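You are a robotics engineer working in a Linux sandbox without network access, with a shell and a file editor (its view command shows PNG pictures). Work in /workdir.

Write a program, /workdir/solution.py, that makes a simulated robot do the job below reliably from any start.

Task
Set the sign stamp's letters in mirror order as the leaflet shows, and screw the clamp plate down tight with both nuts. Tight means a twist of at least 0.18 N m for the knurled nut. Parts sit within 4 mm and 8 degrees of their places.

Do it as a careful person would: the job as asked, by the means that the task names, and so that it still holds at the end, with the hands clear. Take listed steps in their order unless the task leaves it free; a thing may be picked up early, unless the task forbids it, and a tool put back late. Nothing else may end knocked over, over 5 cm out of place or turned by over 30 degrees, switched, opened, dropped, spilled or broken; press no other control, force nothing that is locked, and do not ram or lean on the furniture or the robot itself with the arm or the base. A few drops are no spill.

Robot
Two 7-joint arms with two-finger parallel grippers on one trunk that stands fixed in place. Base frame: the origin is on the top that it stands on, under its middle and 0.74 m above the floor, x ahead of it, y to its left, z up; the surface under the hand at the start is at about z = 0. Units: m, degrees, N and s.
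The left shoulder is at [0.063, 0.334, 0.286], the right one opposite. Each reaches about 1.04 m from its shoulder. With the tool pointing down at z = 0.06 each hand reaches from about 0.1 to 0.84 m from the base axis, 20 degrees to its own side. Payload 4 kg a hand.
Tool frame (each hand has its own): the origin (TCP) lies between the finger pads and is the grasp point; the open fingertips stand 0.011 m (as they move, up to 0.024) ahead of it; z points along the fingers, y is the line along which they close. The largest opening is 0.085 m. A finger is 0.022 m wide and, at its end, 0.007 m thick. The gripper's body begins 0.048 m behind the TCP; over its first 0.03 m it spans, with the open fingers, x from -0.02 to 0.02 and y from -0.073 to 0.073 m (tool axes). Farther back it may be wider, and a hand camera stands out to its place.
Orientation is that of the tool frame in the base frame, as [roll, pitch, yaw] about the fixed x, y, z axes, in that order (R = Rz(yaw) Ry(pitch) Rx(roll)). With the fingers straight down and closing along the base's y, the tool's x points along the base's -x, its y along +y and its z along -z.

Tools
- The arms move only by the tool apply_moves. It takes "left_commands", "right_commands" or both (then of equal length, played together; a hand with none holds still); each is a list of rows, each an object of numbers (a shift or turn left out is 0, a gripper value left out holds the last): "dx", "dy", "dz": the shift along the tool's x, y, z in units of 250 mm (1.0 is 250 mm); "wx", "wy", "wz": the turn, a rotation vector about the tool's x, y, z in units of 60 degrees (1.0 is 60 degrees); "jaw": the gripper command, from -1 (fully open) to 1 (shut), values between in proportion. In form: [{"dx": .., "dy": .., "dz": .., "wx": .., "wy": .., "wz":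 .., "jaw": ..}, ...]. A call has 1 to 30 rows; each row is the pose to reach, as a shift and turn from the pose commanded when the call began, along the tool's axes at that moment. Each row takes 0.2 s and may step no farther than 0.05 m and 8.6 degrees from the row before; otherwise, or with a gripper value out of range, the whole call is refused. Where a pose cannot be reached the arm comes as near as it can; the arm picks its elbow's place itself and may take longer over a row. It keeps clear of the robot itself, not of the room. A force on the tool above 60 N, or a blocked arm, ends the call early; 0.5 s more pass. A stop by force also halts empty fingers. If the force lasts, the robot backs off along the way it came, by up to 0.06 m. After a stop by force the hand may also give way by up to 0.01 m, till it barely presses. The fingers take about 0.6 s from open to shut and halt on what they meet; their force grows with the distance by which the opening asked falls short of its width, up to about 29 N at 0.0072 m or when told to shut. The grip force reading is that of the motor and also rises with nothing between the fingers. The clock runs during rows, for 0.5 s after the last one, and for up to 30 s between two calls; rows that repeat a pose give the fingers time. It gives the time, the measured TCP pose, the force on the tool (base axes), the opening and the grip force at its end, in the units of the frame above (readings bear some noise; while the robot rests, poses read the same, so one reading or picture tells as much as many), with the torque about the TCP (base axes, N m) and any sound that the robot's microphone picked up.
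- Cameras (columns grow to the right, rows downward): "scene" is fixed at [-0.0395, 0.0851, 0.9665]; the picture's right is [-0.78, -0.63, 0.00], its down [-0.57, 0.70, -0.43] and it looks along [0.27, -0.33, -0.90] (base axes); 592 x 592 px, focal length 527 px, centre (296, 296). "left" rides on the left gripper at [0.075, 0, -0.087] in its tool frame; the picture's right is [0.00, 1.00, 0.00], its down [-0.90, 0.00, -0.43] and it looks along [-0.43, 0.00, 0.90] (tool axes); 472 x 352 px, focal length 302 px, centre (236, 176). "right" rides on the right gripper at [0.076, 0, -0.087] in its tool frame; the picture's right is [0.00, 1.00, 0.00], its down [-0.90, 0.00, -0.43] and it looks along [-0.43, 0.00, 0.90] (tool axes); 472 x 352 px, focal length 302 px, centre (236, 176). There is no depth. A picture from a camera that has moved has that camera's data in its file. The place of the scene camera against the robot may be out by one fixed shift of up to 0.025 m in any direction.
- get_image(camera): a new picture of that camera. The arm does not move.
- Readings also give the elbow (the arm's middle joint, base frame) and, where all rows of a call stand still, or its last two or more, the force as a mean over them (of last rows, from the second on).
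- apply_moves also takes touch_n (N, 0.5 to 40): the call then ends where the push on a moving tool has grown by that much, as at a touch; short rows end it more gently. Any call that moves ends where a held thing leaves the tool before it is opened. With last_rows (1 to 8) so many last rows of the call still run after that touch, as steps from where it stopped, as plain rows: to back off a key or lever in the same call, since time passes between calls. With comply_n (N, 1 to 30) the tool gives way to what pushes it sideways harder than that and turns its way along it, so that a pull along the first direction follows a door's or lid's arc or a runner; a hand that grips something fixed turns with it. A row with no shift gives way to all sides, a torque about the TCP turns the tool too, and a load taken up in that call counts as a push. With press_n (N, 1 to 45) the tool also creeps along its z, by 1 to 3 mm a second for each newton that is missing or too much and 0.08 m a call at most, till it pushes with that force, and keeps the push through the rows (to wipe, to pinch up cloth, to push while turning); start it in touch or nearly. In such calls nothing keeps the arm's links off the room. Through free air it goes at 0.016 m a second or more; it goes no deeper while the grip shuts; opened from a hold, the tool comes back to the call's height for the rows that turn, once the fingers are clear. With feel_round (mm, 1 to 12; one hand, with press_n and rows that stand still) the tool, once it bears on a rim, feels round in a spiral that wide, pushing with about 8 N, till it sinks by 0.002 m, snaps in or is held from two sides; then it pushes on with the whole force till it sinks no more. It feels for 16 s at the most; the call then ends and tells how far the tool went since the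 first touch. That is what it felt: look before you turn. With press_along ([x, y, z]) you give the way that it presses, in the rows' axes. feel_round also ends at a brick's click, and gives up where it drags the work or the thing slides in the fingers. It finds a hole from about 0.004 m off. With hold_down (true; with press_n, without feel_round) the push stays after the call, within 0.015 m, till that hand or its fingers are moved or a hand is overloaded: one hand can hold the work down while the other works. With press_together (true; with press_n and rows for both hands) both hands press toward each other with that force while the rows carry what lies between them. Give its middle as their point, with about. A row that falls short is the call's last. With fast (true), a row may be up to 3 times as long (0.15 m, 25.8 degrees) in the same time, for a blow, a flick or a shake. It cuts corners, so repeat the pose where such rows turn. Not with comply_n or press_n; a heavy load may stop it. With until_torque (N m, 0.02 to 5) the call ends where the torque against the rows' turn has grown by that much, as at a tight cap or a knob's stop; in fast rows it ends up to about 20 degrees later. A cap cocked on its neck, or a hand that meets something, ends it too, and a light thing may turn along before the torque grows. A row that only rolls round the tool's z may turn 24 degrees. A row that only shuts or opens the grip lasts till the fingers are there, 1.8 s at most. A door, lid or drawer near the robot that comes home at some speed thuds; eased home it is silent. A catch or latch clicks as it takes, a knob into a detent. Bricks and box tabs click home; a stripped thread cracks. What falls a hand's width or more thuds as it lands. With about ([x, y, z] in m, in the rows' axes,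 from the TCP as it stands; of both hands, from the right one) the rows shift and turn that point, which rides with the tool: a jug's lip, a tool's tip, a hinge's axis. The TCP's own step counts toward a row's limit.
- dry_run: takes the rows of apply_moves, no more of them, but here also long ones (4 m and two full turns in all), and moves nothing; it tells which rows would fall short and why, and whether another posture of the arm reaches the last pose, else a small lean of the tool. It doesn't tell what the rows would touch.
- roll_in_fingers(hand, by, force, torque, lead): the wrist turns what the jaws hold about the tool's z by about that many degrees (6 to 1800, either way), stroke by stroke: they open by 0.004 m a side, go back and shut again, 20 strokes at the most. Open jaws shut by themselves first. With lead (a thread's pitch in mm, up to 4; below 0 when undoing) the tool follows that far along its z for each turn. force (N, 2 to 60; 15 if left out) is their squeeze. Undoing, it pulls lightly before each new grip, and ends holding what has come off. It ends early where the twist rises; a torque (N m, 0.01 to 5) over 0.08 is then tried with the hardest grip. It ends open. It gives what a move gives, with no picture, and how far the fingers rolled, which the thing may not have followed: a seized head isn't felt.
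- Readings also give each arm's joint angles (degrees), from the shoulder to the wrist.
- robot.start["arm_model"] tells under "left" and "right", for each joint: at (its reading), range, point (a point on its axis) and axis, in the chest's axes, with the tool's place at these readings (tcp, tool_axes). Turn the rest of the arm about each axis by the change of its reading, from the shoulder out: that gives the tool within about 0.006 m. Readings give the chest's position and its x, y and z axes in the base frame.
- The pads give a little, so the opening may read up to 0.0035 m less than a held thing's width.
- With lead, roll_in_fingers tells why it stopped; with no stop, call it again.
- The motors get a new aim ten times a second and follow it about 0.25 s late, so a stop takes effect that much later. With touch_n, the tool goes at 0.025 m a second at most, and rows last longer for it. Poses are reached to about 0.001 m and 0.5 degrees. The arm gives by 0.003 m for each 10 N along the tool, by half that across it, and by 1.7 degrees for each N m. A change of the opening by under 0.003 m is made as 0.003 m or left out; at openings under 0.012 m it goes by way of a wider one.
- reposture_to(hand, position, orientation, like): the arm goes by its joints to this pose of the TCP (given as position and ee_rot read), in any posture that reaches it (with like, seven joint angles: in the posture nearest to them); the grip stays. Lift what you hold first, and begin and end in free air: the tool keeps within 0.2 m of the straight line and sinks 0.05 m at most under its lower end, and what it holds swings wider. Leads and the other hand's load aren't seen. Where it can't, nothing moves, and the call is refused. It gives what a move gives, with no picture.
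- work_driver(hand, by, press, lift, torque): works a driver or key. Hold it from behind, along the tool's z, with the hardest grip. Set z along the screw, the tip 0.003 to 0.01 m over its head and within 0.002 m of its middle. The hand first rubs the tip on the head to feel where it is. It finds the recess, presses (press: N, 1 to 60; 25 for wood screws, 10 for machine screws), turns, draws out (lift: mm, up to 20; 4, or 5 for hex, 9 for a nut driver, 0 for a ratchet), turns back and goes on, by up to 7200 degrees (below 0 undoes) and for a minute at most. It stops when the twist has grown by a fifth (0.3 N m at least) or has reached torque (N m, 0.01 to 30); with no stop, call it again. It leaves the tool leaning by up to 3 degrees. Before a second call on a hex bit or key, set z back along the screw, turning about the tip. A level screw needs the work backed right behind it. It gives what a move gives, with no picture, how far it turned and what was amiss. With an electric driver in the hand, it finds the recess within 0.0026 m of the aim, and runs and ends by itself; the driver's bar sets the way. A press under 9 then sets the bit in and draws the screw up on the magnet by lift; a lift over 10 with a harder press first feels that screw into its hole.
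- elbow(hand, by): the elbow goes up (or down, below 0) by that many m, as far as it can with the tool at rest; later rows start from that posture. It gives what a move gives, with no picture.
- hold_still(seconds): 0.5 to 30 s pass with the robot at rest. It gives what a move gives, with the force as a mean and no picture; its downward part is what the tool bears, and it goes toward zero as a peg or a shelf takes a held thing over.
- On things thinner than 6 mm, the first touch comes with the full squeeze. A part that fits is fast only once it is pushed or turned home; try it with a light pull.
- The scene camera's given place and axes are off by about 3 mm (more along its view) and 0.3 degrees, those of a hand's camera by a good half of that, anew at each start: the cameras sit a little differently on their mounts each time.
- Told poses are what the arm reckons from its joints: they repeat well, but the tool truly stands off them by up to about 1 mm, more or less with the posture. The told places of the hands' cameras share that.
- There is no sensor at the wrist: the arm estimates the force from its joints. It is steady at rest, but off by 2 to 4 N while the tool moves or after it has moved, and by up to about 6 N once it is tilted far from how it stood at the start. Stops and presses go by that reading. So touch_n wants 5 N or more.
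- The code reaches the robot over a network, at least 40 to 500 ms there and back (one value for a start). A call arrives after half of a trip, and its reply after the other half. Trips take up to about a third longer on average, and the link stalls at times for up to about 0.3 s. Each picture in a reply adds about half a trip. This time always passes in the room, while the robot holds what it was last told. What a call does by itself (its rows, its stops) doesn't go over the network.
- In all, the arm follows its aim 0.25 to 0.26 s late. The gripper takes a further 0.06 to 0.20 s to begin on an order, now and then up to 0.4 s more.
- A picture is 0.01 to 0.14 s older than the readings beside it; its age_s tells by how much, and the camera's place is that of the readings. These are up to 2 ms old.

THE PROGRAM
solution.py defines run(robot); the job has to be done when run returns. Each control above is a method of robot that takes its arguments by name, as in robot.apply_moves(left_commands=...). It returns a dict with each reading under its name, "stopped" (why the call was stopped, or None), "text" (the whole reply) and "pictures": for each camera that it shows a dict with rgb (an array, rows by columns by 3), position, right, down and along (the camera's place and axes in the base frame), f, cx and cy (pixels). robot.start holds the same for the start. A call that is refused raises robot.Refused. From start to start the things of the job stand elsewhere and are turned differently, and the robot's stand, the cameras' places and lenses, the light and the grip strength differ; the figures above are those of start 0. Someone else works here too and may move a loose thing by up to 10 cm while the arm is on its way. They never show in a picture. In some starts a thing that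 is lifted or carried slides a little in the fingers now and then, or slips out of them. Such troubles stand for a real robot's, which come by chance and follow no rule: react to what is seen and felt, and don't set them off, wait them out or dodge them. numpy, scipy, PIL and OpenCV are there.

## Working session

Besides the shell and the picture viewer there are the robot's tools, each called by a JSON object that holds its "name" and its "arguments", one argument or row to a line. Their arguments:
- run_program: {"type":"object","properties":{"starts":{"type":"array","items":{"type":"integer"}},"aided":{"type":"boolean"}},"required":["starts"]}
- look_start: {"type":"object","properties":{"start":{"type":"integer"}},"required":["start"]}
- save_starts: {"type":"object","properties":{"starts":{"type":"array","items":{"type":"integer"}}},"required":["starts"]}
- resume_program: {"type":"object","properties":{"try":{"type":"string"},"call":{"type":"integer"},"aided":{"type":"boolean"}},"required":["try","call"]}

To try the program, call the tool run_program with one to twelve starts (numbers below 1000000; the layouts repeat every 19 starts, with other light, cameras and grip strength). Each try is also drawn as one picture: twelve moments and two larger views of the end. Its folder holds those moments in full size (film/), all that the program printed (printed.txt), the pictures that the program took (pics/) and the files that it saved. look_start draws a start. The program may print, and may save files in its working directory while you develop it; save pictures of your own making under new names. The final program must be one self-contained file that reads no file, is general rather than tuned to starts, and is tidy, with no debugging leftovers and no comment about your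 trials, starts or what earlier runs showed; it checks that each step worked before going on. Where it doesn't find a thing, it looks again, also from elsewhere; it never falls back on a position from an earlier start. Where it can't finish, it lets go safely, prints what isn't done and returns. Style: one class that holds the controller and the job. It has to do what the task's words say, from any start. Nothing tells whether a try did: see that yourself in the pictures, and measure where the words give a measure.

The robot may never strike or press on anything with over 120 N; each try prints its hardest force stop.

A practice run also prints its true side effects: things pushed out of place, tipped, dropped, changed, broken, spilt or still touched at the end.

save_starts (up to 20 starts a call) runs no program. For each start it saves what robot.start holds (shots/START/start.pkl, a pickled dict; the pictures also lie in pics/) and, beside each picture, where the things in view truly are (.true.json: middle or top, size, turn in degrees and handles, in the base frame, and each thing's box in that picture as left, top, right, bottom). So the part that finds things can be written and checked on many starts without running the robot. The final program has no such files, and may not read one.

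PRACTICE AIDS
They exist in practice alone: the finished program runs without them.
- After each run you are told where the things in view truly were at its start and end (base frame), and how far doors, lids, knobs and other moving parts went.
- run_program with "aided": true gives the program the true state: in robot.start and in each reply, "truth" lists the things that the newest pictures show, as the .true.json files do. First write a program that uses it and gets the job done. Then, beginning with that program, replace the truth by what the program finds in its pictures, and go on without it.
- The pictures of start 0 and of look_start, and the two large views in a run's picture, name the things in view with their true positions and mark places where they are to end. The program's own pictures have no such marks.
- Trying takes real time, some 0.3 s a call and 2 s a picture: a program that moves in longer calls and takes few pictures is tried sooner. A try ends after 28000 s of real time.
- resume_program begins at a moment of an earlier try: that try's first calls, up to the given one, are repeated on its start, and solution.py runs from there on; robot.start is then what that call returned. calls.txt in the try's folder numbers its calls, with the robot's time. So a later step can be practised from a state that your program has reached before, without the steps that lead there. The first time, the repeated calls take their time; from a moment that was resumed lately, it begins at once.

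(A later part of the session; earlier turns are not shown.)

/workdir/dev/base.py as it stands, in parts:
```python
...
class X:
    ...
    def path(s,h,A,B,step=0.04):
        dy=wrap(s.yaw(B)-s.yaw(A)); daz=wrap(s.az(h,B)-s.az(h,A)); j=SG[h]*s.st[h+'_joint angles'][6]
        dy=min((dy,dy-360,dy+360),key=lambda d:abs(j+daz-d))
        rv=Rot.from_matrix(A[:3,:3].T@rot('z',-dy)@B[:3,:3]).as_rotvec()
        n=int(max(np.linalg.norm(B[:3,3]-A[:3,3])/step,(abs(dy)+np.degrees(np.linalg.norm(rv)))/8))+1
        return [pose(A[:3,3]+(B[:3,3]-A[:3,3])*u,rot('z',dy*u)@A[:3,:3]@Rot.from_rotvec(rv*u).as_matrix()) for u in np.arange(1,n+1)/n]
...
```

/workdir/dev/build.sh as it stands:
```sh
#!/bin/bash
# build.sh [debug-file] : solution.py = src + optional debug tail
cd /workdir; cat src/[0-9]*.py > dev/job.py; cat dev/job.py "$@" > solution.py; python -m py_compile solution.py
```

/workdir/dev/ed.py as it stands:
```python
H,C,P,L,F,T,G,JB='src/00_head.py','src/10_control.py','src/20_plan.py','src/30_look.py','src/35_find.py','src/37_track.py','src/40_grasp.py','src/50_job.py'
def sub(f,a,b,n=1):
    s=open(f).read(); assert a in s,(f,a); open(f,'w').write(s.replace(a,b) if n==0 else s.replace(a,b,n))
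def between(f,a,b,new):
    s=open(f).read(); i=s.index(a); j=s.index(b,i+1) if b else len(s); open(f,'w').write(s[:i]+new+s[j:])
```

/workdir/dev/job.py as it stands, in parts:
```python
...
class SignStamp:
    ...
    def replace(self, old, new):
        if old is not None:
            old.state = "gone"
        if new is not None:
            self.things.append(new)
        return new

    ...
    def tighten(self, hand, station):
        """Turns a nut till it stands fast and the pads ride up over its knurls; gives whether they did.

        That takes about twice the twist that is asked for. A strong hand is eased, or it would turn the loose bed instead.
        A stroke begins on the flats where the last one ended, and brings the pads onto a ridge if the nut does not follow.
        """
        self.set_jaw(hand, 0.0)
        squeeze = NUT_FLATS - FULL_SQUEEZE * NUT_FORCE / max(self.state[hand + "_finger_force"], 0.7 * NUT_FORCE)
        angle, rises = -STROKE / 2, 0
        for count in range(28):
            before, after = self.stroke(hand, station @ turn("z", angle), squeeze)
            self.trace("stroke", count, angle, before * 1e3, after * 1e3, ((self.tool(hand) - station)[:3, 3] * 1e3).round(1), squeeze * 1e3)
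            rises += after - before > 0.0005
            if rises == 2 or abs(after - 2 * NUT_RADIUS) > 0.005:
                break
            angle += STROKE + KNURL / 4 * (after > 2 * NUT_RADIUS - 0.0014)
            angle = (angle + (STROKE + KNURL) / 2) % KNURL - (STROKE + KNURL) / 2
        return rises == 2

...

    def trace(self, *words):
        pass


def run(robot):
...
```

```bash
cd /workdir && cat src/35_find.py; cat dev/lint.py; python dev/lint.py
```

```text
    # ---------------------------------------------------------------- finding things

    @staticmethod
    def grid(middle, count, step):
        """A level square of points about a middle, with x along the columns and y along the rows."""
        offsets = (np.arange(count) - (count - 1) / 2) * step
        return np.stack(np.broadcast_arrays(offsets[None], offsets[:, None], 0.0), axis=-1) + middle

    def blobs(self, view, mask, height, least, most):
        """The patches of a mask, clear of known things, whose area at that height lies in a range: each one's middle and pixels."""
        _, labels, stats, middles = cv2.connectedComponentsWithStats(mask.astype(np.uint8))
        eye, hidden = self.eye(view), self.solids(self.known(state=("held", "set", "fixed")))
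        for k in np.flatnonzero(stats[1:, 4] > 12) + 1:
            point = self.on_level(view, middles[k] + 0.5, height)
            depth = (point - eye[:3, 3]) @ eye[:3, 2]
            area = stats[k, 4] * depth ** 3 / (view.focal ** 2 * (eye[2, 3] - height))
            if least < area < most and depth < 0.6 and self.in_sight(view, self.grid(point, 2, 0.013), hidden).all():
                yield point, labels == k

    def share(self, view, mask, points, hidden=()):
        """The share of the points in sight that a mask covers; zero if most are out of sight."""
        seen = self.in_sight(view, points, hidden)
        return self.sample(mask, self.project(view, points[seen])[None]).mean() if seen.mean() > 0.4 else 0.0

    def table_round(self, view, pose, radius):
        return self.share(view, view.table, carry(pose, np.c_[circle(radius, 40), np.full(40, radius - 0.018)]))

    def glyph_bank(self):
        """Each glyph at each turn: its name and turn, where its stamp stands from its middle of area, and a small picture."""
        if self.bank is None:
            names, offsets, pictures = [], [], []
            for glyph, yaw in itertools.product(GLYPHS, range(0, 360, 5)):
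                rings = [ring @ turn("z", yaw)[:2, :2].T for ring in self.glyph_rings(glyph)]
                fine = cv2.fillPoly(np.zeros((256, 256), np.uint8), [np.int32(ring / PATCH_STEP * 8 + 128) for ring in rings], 255)
                middle = np.argwhere(fine).mean(axis=0)[::-1]
                fine = cv2.getRectSubPix(fine, (256, 256), tuple(middle.tolist()))
                picture = cv2.GaussianBlur(cv2.resize(fine, (32, 32), interpolation=cv2.INTER_AREA).astype(float), (0, 0), 0.8)
                names.append((glyph, yaw))
                offsets.append((127.5 - middle) * PATCH_STEP / 8)
                pictures.append(unit(picture.ravel() - picture.mean()))
            self.bank = names, np.array(offsets), np.array(pictures)
        return self.bank

    def likeness(self, view, glyph, pose):
        """How well the red in a picture agrees with a raised glyph on a stamp at this pose, from -1 to 1."""
        pixels = self.project(view, carry(pose, [[0, 0, STAMP_TOP]]))[0]
        half = int(0.0135 / self.pixel_size(view, pose[:3, 3] + STAMP_TOP * pose[:3, 2])) + 1
        corner = np.round(pixels) - half

        def drawn(rings, height):
            rings = [self.project(view, carry(pose, np.c_[ring, np.full(len(ring), height)])) for ring in rings]
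            return cv2.fillPoly(np.zeros((8 * half, 8 * half), np.uint8), [np.int32((ring - corner) * 64 - 8) for ring in rings], 1, shift=4)

        fine = np.max([drawn(self.glyph_rings(glyph), height) for height in np.linspace(STAMP_BODY, STAMP_TOP, 4)], axis=0)
        face = drawn([oblong(STAMP_WIDTH + 0.001, STAMP_DEPTH + 0.001)], STAMP_TOP - 0.001)[2::4, 2::4] > 0
        wanted = cv2.GaussianBlur(cv2.resize(fine.astype(float), (2 * half, 2 * half), interpolation=cv2.INTER_AREA), (0, 0), 0.7)[face]
        seen = self.sample(view.redness, self.grid(np.r_[corner + half, 0], 2 * half, 1)[..., :2])[face]
        return float(unit(wanted - wanted.mean()) @ unit(seen - seen.mean()))

    def stamps_in(self, view):
        """The stamps that stand on the table in a picture."""
        names, offsets, pictures = self.glyph_bank()
        for point, pixels in self.blobs(view, view.redness > 0.13, STAMP_TOP - 0.001, 3e-5, 3.6e-4):
            redness = view.redness * cv2.dilate(pixels.astype(np.uint8), np.ones((5, 5)))
            for _ in range(2):
                points = self.grid(point, 32, PATCH_STEP)
                patch = self.sample(redness, self.project(view, points))
                point = np.average(points.reshape(-1, 3), axis=0, weights=patch.ravel() + 1e-9)
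            scores = pictures @ unit(patch.ravel() - patch.mean())
            rounds = scores.reshape(len(GLYPHS), -1)
            peaks = np.flatnonzero((rounds == ndimage.maximum_filter1d(rounds, 9, mode="wrap")) & (rounds > max(0.72, scores.max() - 0.07)))
            peaks = [k for k in peaks[np.argsort(-scores[peaks])] if names[k][0] not in SAME_UPSIDE_DOWN or names[k][1] < 180]
            readings = []
            for k in peaks[:5]:
                stamp = self.sighting(view, "stamp", flat(*point[:2] + offsets[k], names[k][1]), level(0.001, 4), (2.5, 1.5), names[k][0])
                readings.append((self.likeness(view, stamp.glyph, stamp.pose), stamp))
            like, stamp = max(readings, key=lambda reading: reading[0] + 0.2 * reading[1].support, default=(0, None))
            if like > 0.8 and stamp.support > 0.65 and self.table_round(view, stamp.pose, 0.034) > 0.25:
                yield stamp

    def nuts_in(self, view):
        """The nuts that lie on the table in a picture."""
        brass = ndimage.binary_fill_holes(cv2.morphologyEx(np.uint8(view.brass | view.glare), cv2.MORPH_CLOSE, np.ones((3, 3))))
        for point, pixels in self.blobs(view, brass, 0.7 * NUT_THICK, 2.5e-4, 1.1e-3):
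            reach = 0.003 / self.pixel_size(view, point)
            nut = self.sighting(view, "nut", shift(*point[:2]), level(0.003, 0), (reach, reach / 2 + 1, 1.5))
            if nut.support > 0.6 and self.table_round(view, nut.pose, 0.024) > 0.4 and (view.redness[pixels] > 0.35).mean() < 0.1:
                yield nut

    def sighting(self, view, kind, guess, spread, reaches, glyph=None, others=()):
        """A thing as a picture shows it near a guessed pose."""
        thing = SimpleNamespace(kind=kind, glyph=glyph, state="loose", blur=self.pixel_size(view, guess[:3, 3]), seen_in=view.number)
        thing.pose, thing.support, thing.evidence = self.fit([view], thing, guess, spread, reaches, others)
        return thing

    def cover(self, view, boxes, window=None):
        """The pixels that boxes cover, in a picture or in a window (left, top, size) on it."""
        corner, size = (window[:2], (window[2],) * 2) if window else ((0, 0), view.size[::-1])
        mask = np.zeros(size, np.uint8)
        for corners in corners_of(boxes):
            pixels = np.clip(self.project(view, corners) - corner - 0.5, -2000, 2000)
            cv2.fillConvexPoly(mask, cv2.convexHull(np.int32(pixels * 8)), 1, shift=3)
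        return mask

    @staticmethod
    def middle(kind, pose):
        return pose[:3, 3] + MIDDLE[kind] * pose[:3, 2]

    @staticmethod
    def settled(kind, pose, floor=0.0):
        """The pose shifted up or down till the part rests on a floor."""
        boxes = OPAQUE[kind] + [GLYPH_BOX] if kind == "stamp" else SOLIDS[kind]
        return shift(z=floor - corners_of([(pose @ part, half) for part, half in boxes])[..., 2].min()) @ pose

    def floors(self, view, pixel):
        """The heights of the tops that a thing seen at this pixel may rest on."""
        heights, least = {0.0}, 0.0
        for pose, half in self.solids(self.known("plate") + self.known(state=("set", "fixed"))):
            top = round(pose[2, 3] + half[2] - 0.001, 3)
            outside = max(abs(carry(inv(pose), [self.on_level(view, pixel, top + 0.01)])[0, :2]) - half[:2])
            if top < 0.06 and half[0] > 0.005 and outside < 0.008:
                heights.add(top)
                least = max(least, top * (outside < -0.012))
        return [height for height in heights if height >= least]

    def votes_for(self, view, kind, known):
        """Maps that speak for and against a kind of part and its glyph; they are silent on the fingers and on known things."""
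        red = view.redness > 0.13
        own = view.wood | red if kind == "stamp" else ndimage.binary_closing(view.brass, np.ones((5, 5)))
        unsure = ~own & (view.paper if kind == "stamp" else view.glare)
        known = [thing for thing in known if thing.kind in ("stamp", "nut") or (thing.kind, kind) == ("rest", "stamp")]
        free = cv2.dilate(self.cover(view, view.fingers + self.solids(known)), np.ones((3, 3))) == 0
        return np.float32([2.0 * own - 1 + unsure, 3.0 * red - 0.7]) * free

    def best_shift(self, view, votes, kind, pose, reach):
        """Shifts a part's shape over the votes by up to reach pixels; gives the best sum, the shape's area and the shift."""
        middle = self.middle(kind, pose)
        half = int(0.036 / self.pixel_size(view, middle))
        left, top = np.int32(self.project(view, middle)) - half
        window = (left, top, 2 * half)
        shapes = [self.cover(view, [(pose @ part, size) for part, size in OPAQUE[kind]], window)]
        if kind == "stamp":
            facing = pose[:3, 2] @ (self.eye(view)[:3, 3] - middle) > STAMP_BODY - MIDDLE[kind]
            shapes.append(self.cover(view, [(pose @ GLYPH_BOX[0], GLYPH_BOX[1])], window) & (1 if facing else 1 - shapes[0]))
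        pixels = self.grid(np.array([left + half, top + half, 0]), 2 * (half + reach), 1)[..., :2]
        sums = sum(cv2.matchTemplate(self.sample(layer, pixels), np.float32(shape), cv2.TM_CCORR) for layer, shape in zip(votes, shapes))
        _, best, _, place = cv2.minMaxLoc(sums)
        return best, max(shapes[0].sum(), 1), np.subtract(place, reach)

    def rough_poses(self, view, votes, kind, pixel):
        """The dozen ways of lying that suit a patch of a picture best."""
        guesses = []
        for floor, (lie, period) in itertools.product(self.floors(view, pixel), LIES[kind]):
            lying = self.settled(kind, lie, floor)
            height = self.middle(kind, lying)[2]
            for yaw in range(0, period, 12):
                pose = turn("z", yaw) @ lying
                point = self.on_level(view, pixel, height)
                pose = shift(*point - self.middle(kind, pose)) @ pose
                score, _, step = self.best_shift(view, votes, kind, pose, int(0.012 / self.pixel_size(view, point)))
                guesses.append((score, shift(*self.on_level(view, pixel + step, height) - point) @ pose))
        return [pose for _, pose in sorted(guesses, key=lambda guess: -guess[0])[:12]]

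    def read_stray(self, kind, guess, sights, free):
        """A part fitted to sights (a view, its votes and the patch's area); it rests level unless it is free to lean."""
        thing, views = SimpleNamespace(kind=kind, glyph=None, state="stray", blur=SHARP, sights=sights), [sight[0] for sight in sights]
        middle, thing.seen_in = self.middle(kind, guess), views[0].number
        size = self.pixel_size(views[0], middle)
        spread = [0.002, 0.002, 0.003, 12, 12, 6] if free else level(0.002, 6)
        thing.pose, thing.support, thing.evidence = self.fit(views, thing, guess, spread, (0.003 / size + 1, 0.002 / size + 1, 2, 1.5), about=shift(*middle))
        sums = [(*self.best_shift(view, votes, kind, thing.pose, 1)[:2], area) for view, votes, area in sights]
        thing.filled = np.mean([score / max(covered, area) for score, covered, area in sums])
        thing.merit = thing.support + 1.5 * thing.filled - 0.06 * free - 0.15 * (thing.pose[2, 2] < -0.8)
        return thing

    def crossing(self, first, point, second, other):
        """The point on one camera's ray through a point that is nearest to another's ray; the point itself if the rays hardly differ."""
        eyes = self.eye(first)[:3, 3], self.eye(second)[:3, 3]
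        rays = np.array([unit(point - eyes[0]), -unit(other - eyes[1])])
        return eyes[0] + rays[0] * np.linalg.lstsq(rays.T, eyes[1] - eyes[0], rcond=None)[0][0] if rays[0] @ rays[1] > -0.975 else point

    def strays_in(self, view, kind, known, earlier):
        """Stamps or nuts that lie anyhow, as after a fall. One that was seen earlier is fitted to those pictures too."""
        votes, backdrop = self.votes_for(view, kind, known), self.solids([self.leaflet] if self.leaflet else [])
        _, _, stats, middles = cv2.connectedComponentsWithStats(np.uint8(ndimage.binary_opening(votes[0] > 0.5, np.ones((3, 3)))))
        for (left, top, width, height, area), pixel in zip(stats[1:], middles[1:] + 0.5):
            point = self.on_level(view, pixel, 0.02)
            size, whole = self.pixel_size(view, point), min(left, top, *np.subtract(view.size, (left + width, top + height))) > 1
            if not (whole and 1.5e-4 < area * size ** 2 < 4e-3 and size < 0.0014 and self.in_sight(view, point[None], backdrop)[0]):
                continue
            sight, guesses = (view, votes, area), self.rough_poses(view, votes, kind, pixel)
            thing = max((self.read_stray(kind, pose, [sight], free) for pose in guesses for free in (False, True)), key=lambda thing: thing.merit)
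            for old in earlier:
                there = self.middle(kind, old.pose)
                if old.kind == kind and norm(self.project(view, there) - pixel) * size < 0.022:
                    starts = [thing.pose, *guesses, shift(*self.middle(kind, thing.pose) - there) @ old.pose]
                    starts = [shift(*self.crossing(view, self.middle(kind, pose), old.sights[0][0], there) - self.middle(kind, pose)) @ pose for pose in starts]
                    both = max((self.read_stray(kind, pose, [sight, *old.sights[:2]], True) for pose in (*starts, old.pose)), key=lambda thing: thing.merit)
                    thing = both if both.support > max(0.62, thing.support - 0.25) else thing
            if thing.support > 0.7 - 0.08 * (len(thing.sights) > 1) and thing.filled > 0.35:
                yield thing

    def best_place(self, view, kind, rise=0.0):
        """Where a large part's pattern suits a picture best, and how well, from 0 to 1; rise is the height of its underside."""
        height, colours, oblongs = PATTERNS[kind]
        points = self.grid((0.3, 0, height + rise), 330, 0.004)
        votes = sum(weight * getattr(view, colour) for colour, weight in colours.items()) - 1.0 * view.table
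        votes = self.sample(votes, self.project(view, points))
        best = (0.0, np.eye(4))
        for yaw in range(-180, 180 if kind == "leaflet" else 0, 4):
            x, y, _ = np.moveaxis(abs(self.grid((0, 0, 0), 121, 0.004) @ turn("z", yaw)[:3, :3] - np.array(oblongs)[:, None, None, 3:] * [0, 1, 0]), -1, 0)
            kernel = sum(weight * (x[k] < length / 2) * (y[k] < width / 2) for k, (weight, length, width, _) in enumerate(oblongs))
            inside, around = (cv2.filter2D(votes, -1, np.float32(part / part.sum()), borderType=cv2.BORDER_CONSTANT) for part in (kernel > 0, kernel < 0))
            scores = np.sqrt(inside.clip(min=0) * (-around).clip(min=0))
            if kind == "leaflet":
                scores *= points @ turn("z", yaw)[:3, 1] > 0.25  # it faces the robot
            if scores.max() > best[0]:
                best = (float(scores.max()), flat(*points[np.unravel_index(scores.argmax(), scores.shape)][:2], yaw, rise))
        return best

    def slab_in(self, view, kind):
        """The bed or the plate, if a picture shows enough of it. A plate that may have fallen is sought at any height and lean."""
        usual, fallen, slabs = PLATE_ON_REST * (kind == "plate"), kind == "plate" and self.wary, []
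        for rise in (usual, 0, 0.03, 0.049) if fallen else (usual,):
            score, pose = self.best_place(view, kind, rise)
            reach = 0.006 / self.pixel_size(view, pose[:3, 3])
            reaches = (reach, reach * 0.6, 3, 2, 2)
            if score > 0.3 and rise <= usual:
                slabs.append(self.sighting(view, kind, pose, level(0.005, 3), reaches))
            for roll, pitch in itertools.product((0, -14, 14, -28, 28), (0, -8, 8)) if score > 0.25 and fallen and rise else ():
                slabs.append(self.sighting(view, kind, pose @ turn("x", roll) @ turn("y", pitch), [0.005, 0.005, 0.01, 6, 4, 3], reaches))
                slabs[-1].support -= 0.06
        ends = [(x, y, 0.01) for x in (-0.06, 0.06, -0.115, 0.115) for y in (-0.02, 0.02)]
        slabs = [slab for slab in slabs if slab.support > 0.55 and self.in_sight(view, carry(slab.pose, ends)).sum() >= 6]
        return max(slabs, key=lambda slab: slab.support, default=None)
import ast,sys,re,builtins,collections
src=open('/workdir/dev/job.py').read(); t=ast.parse(src)
names=collections.Counter(re.findall(r'[A-Za-z_]\w*',src))
defs=[n.name for n in ast.walk(t) if isinstance(n,ast.FunctionDef)]+[x.id for n in t.body if isinstance(n,ast.Assign) for g in n.targets for x in ast.walk(g) if isinstance(x,ast.Name)]
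print('unused',[d for d in defs if names[d]<2])
stored={n.id for n in ast.walk(t) if isinstance(n,ast.Name) and not isinstance(n.ctx,ast.Load)}|set(defs)|{a.arg for a in ast.walk(t) if isinstance(a,ast.arg)}|{(a.asname or a.name) for n in ast.walk(t) if isinstance(n,(ast.Import,ast.ImportFrom)) for a in n.names}|set(dir(builtins))|{'SignStamp','trouble'}
print('undefined',{n.id for n in ast.walk(t) if isinstance(n,ast.Name)}-stored)
attrs={n.attr for n in ast.walk(t) if isinstance(n,ast.Attribute) and isinstance(n.value,ast.Name) and n.value.id=='self'}
st={n.attr for n in ast.walk(t) if isinstance(n,ast.Attribute) and isinstance(n.ctx,ast.Store)}
print('no attr',attrs-st-set(defs))
print('lines',src.count('\n'),'long',sum(len(l)>140 for l in src.splitlines()))
unused ['__init__']
undefined set()
no attr set()
lines 1952 long 14
```

```bash
cd /workdir && for w in 120 125 130 135 140; do echo $w $(awk -v w=$w 'length>w' dev/job.py | wc -l); done; awk 'length>130 {print FILENAME":"FNR": "length": "$0}' src/*.py
```

```text
120 136
125 87
130 52
135 31
140 14
src/00_head.py:204: 141: LOOKOUTS = ((-72, 0.22), (-45, 0.36), (-15, 0.36), (25, 0.28), (75, 0.18))  # bearings, outwards from ahead, and distances from an arm's base
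src/10_control.py:74: 132:         """Keeps the commanded pose after a move. It is taken from the readings after a stop, and drawn towards them in free air."""
src/20_plan.py:65: 132:         balls = [(0, 0, -0.066, 0.024), (0, 0, -0.1, 0.04), (0, 0, -0.13, 0.042), (0.05, 0, -0.115, 0.018), (0.079, 0, -0.1, 0.023)]
src/20_plan.py:79: 135:             balls = [(x, y, 0.005, 0.006) for x in (-0.005, 0.005) for y in (-0.01, 0.01)] + [(0, 0, z, 0.013) for z in (0.015, 0.026)]
src/20_plan.py:123: 131:         about = [thing for thing in self.things if thing.state not in ("held", "gone") and not any(thing is one for one in ignore)]
src/20_plan.py:162: 145:             vias = np.array([start, end]) + np.sort(self.random.uniform(-0.6, 0.6, 2)).clip(0)[::-1, None] * np.array([end - start, start - end])
src/30_look.py:24: 156:             number=next(self.numbers), camera=camera, told=told, focal=picture["f"], centre=np.array([picture["cx"], picture["cy"]]), size=rgb.shape[1::-1],
src/30_look.py:125: 140:                 parts += [self.prism(oblong(POCKET_LENGTH, POCKET_WIDTH, y)[::-1], POCKET_FLOOR, BED_TOP, 0.004, "pocket") for y, _ in ROWS]
src/30_look.py:128: 133:                 parts += [self.prism(oblong(WINDOW_LENGTH, WINDOW_WIDTH, y)[::-1], 0, PLATE_THICK, 0.004, "window") for y, _ in ROWS]
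src/30_look.py:145: 142:             edges = np.vstack([edges, more[(more[:, 15] == 2) & (abs(more[:, 3]) > 0.95)][::2] + np.r_[part.slot.place[:3, 3], np.zeros(13)]])
src/30_look.py:149: 136:         """For the edge points in sight: the points, the pixels where the picture shows them, the directions across, and how clearly."""
src/30_look.py:159: 138:         keep = np.select([role == 2, role == 1], [wall != face, wall & plain], (wall | face) & plain) & self.in_sight(view, points, boxes)
src/30_look.py:177: 131:         """Moves a part from a guessed pose, by about spread in each of its six freedoms, till its edges lie on those in the views.
src/30_look.py:194: 140:                 ((self.project(view, carry(pose, points), view.told @ mount @ change if calibrate else None) - pixels) * across).sum(axis=1)
src/35_find.py:11: 132:         """The patches of a mask, clear of known things, whose area at that height lies in a range: each one's middle and pixels."""
src/35_find.py:35: 131:                 fine = cv2.fillPoly(np.zeros((256, 256), np.uint8), [np.int32(ring / PATCH_STEP * 8 + 128) for ring in rings], 255)
src/35_find.py:53: 141:             return cv2.fillPoly(np.zeros((8 * half, 8 * half), np.uint8), [np.int32((ring - corner) * 64 - 8) for ring in rings], 1, shift=4)
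src/35_find.py:57: 136:         wanted = cv2.GaussianBlur(cv2.resize(fine.astype(float), (2 * half, 2 * half), interpolation=cv2.INTER_AREA), (0, 0), 0.7)[face]
src/35_find.py:72: 140:             peaks = np.flatnonzero((rounds == ndimage.maximum_filter1d(rounds, 9, mode="wrap")) & (rounds > max(0.72, scores.max() - 0.07)))
src/35_find.py:76: 138:                 stamp = self.sighting(view, "stamp", flat(*point[:2] + offsets[k], names[k][1]), level(0.001, 4), (2.5, 1.5), names[k][0])
src/35_find.py:93: 133:         thing = SimpleNamespace(kind=kind, glyph=glyph, state="loose", blur=self.pixel_size(view, guess[:3, 3]), seen_in=view.number)
src/35_find.py:147: 137:         sums = sum(cv2.matchTemplate(self.sample(layer, pixels), np.float32(shape), cv2.TM_CCORR) for layer, shape in zip(votes, shapes))
src/35_find.py:167: 135:         thing, views = SimpleNamespace(kind=kind, glyph=None, state="stray", blur=SHARP, sights=sights), [sight[0] for sight in sights]
src/35_find.py:171: 157:         thing.pose, thing.support, thing.evidence = self.fit(views, thing, guess, spread, (0.003 / size + 1, 0.002 / size + 1, 2, 1.5), about=shift(*middle))
src/35_find.py:178: 137:         """The point on one camera's ray through a point that is nearest to another's ray; the point itself if the rays hardly differ."""
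src/35_find.py:181: 136:         return eyes[0] + rays[0] * np.linalg.lstsq(rays.T, eyes[1] - eyes[0], rcond=None)[0][0] if rays[0] @ rays[1] > -0.975 else point
src/35_find.py:190: 132:             if not (whole and 1.5e-4 < area * size ** 2 < 4e-3 and size < 0.0014 and self.in_sight(view, point[None], backdrop)[0]):
src/35_find.py:193: 146:             thing = max((self.read_stray(kind, pose, [sight], free) for pose in guesses for free in (False, True)), key=lambda thing: thing.merit)
src/35_find.py:198: 160:                     starts = [shift(*self.crossing(view, self.middle(kind, pose), old.sights[0][0], there) - self.middle(kind, pose)) @ pose for pose in starts]
src/35_find.py:199: 156:                     both = max((self.read_stray(kind, pose, [sight, *old.sights[:2]], True) for pose in (*starts, old.pose)), key=lambda thing: thing.merit)
src/35_find.py:212: 155:             x, y, _ = np.moveaxis(abs(self.grid((0, 0, 0), 121, 0.004) @ turn("z", yaw)[:3, :3] - np.array(oblongs)[:, None, None, 3:] * [0, 1, 0]), -1, 0)
src/35_find.py:213: 131:             kernel = sum(weight * (x[k] < length / 2) * (y[k] < width / 2) for k, (weight, length, width, _) in enumerate(oblongs))
src/35_find.py:214: 154:             inside, around = (cv2.filter2D(votes, -1, np.float32(part / part.sum()), borderType=cv2.BORDER_CONSTANT) for part in (kernel > 0, kernel < 0))
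src/35_find.py:223: 131:         """The bed or the plate, if a picture shows enough of it. A plate that may have fallen is sought at any height and lean."""
src/35_find.py:232: 138:                 slabs.append(self.sighting(view, kind, pose @ turn("x", roll) @ turn("y", pitch), [0.005, 0.005, 0.01, 6, 4, 3], reaches))
src/37_track.py:5: 135:         return [thing for thing in self.things if thing.state in state and kind in (None, thing.kind) and glyph in (None, thing.glyph)]
src/37_track.py:25: 139:         for pose, half in self.solids([thing for thing in self.known(state=("loose", "fixed")) if thing is not self.leaflet]) + [MAST_BOX]:
src/37_track.py:39: 132:         behind = (floor[..., 0] < -0.05) & over_table[round(-MAP_CORNER[0] / MAP_CELL)]  # the robot stands at the table's near edge
src/37_track.py:43: 140:         self.clutter = np.where(taken, 0.5 - ndimage.distance_transform_edt(taken), ndimage.distance_transform_edt(~taken) - 0.5) * MAP_CELL
src/37_track.py:49: 143:                 self.leaflet = self.replace(self.leaflet, SimpleNamespace(kind="leaflet", glyph=None, state="fixed", pose=pose, support=score))
src/37_track.py:67: 139:                 self.things.append(SimpleNamespace(kind="rest", glyph=None, state="fixed", pose=self.plate.pose @ shift(z=-PLATE_ON_REST)))
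src/37_track.py:76: 136:         """Brings the loose things up to date: new ones are added, missing ones struck off, and sharper sightings replace older ones."""
src/40_grasp.py:142: 131:         ways = [way for thing in things for way in self.ways(thing, slot)] or [way for thing in things for way in self.ways(thing)]
src/40_grasp.py:177: 132:                     yield SimpleNamespace(hand=hand, start=start, end=end, cost=min(costs) + lean / 100 + 100 * max(0.008 - gap, 0))
src/50_job.py:55: 132:         """Whether pictures show a set part in its slot, or None if they show too little of it. A nut may stand high on its stud."""
src/50_job.py:66: 136:         pose, support, count = max((self.fit(views, part, guess, spread, reaches, others) for guess in guesses), key=lambda fit: fit[1])
src/50_job.py:69: 140:         self.trace("sits", part.kind, part.glyph, len(views), len(showing), support, count, like, (off * [1e3, 1e3, 1e3, 1, 1, 1]).round(1))
src/50_job.py:283: 131:             options.append((self.gaps(hand, pose @ turn("z", np.linspace(-80, 80, 9)), balls, on_bed).min().clip(max=0.015), pose))
src/50_job.py:316: 141:             self.trace("stroke", count, angle, before * 1e3, after * 1e3, ((self.tool(hand) - station)[:3, 3] * 1e3).round(1), squeeze * 1e3)
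src/50_job.py:344: 131:         """The slots on the bed in the order in which they are filled. The stamps of a row, but for the last, are slid together."""
src/50_job.py:383: 135:         strays = self.known(state=("stray",)) + [thing for thing in self.known() if thing.kind != "plate" and thing.pose[2, 3] > 0.005]
src/50_job.py:385: 141:         beside = [thing for thing in self.known() if thing.kind != "plate" and any(apart(thing.pose, stray.pose) < 0.06 for stray in strays)]
```

```bash
cd /workdir && python - <<'E'
import sys,re; sys.path.insert(0,'dev')
from ed import *
# debugging hooks out of the source
s=open(JB).read()
s=''.join(l for l in s.splitlines(True) if not re.match(r'\s+self\.(trace\(|last = )',l))
s=s.replace('''
    def trace(self, *words):
        pass
''','')
s=s.replace("for count in range(28):","for _ in range(28):")
open(JB,'w').write(s)
E
bash dev/build.sh; cp dev/job.py dev/job_before_tidy.py; which black yapf autopep8 ruff pyflakes pycodestyle; python -c "import black" ; awk 'length>120 && length<=130 {print substr(FILENAME,5,2)":"FNR": "$0}' src/*.py | wc -l;  awk 'length>120 {print substr(FILENAME,5,2)":"FNR}' src/*.py | tr '\n' ' '
```

```text
84
00:128 00:130 00:139 00:153 00:155 00:168 00:191 00:204 10:15 10:68 10:74 10:110 20:10 20:65 20:79 20:83 20:99 20:107 20:123 20:162 20:174 20:184 20:228 30:11 30:24 30:125 30:128 30:139 30:145 30:149 30:159 30:165 30:172 30:177 30:194 30:206 35:11 35:30 35:35 35:38 35:53 35:55 35:57 35:72 35:73 35:76 35:84 35:88 35:93 35:128 35:137 35:145 35:147 35:166 35:167 35:171 35:178 35:181 35:184 35:186 35:189 35:190 35:193 35:198 35:199 35:205 35:212 35:213 35:214 35:219 35:223 35:231 35:232 35:235 37:5 37:10 37:21 37:23 37:25 37:36 37:39 37:43 37:49 37:67 37:76 37:82 37:107 37:144 37:156 40:53 40:55 40:68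 40:98 40:100 40:141 40:142 40:163 40:169 40:170 40:174 40:177 40:181 40:223 40:230 40:235 40:262 50:5 50:10 50:22 50:35 50:44 50:45 50:47 50:53 50:58 50:64 50:71 50:200 50:209 50:215 50:227 50:257 50:279 50:283 50:291 50:304 50:305 50:325 50:333 50:339 50:361 50:369 50:378 50:380 which: no black in (/usr/local/sbin:/usr/local/bin:/usr/sbin:/usr/bin:/sbin:/bin)
which: no yapf in (/usr/local/sbin:/usr/local/bin:/usr/sbin:/usr/bin:/sbin:/bin)
which: no autopep8 in (/usr/local/sbin:/usr/local/bin:/usr/sbin:/usr/bin:/sbin:/bin)
which: no ruff in (/usr/local/sbin:/usr/local/bin:/usr/sbin:/usr/bin:/sbin:/bin)
which: no pyflakes in (/usr/local/sbin:/usr/local/bin:/usr/sbin:/usr/bin:/sbin:/bin)
which: no pycodestyle in (/usr/local/sbin:/usr/local/bin:/usr/sbin:/usr/bin:/sbin:/bin)
Traceback (most recent call last):
  File "<string>", line 1, in <module>
    import black
ModuleNotFoundError: No module named 'black'
```

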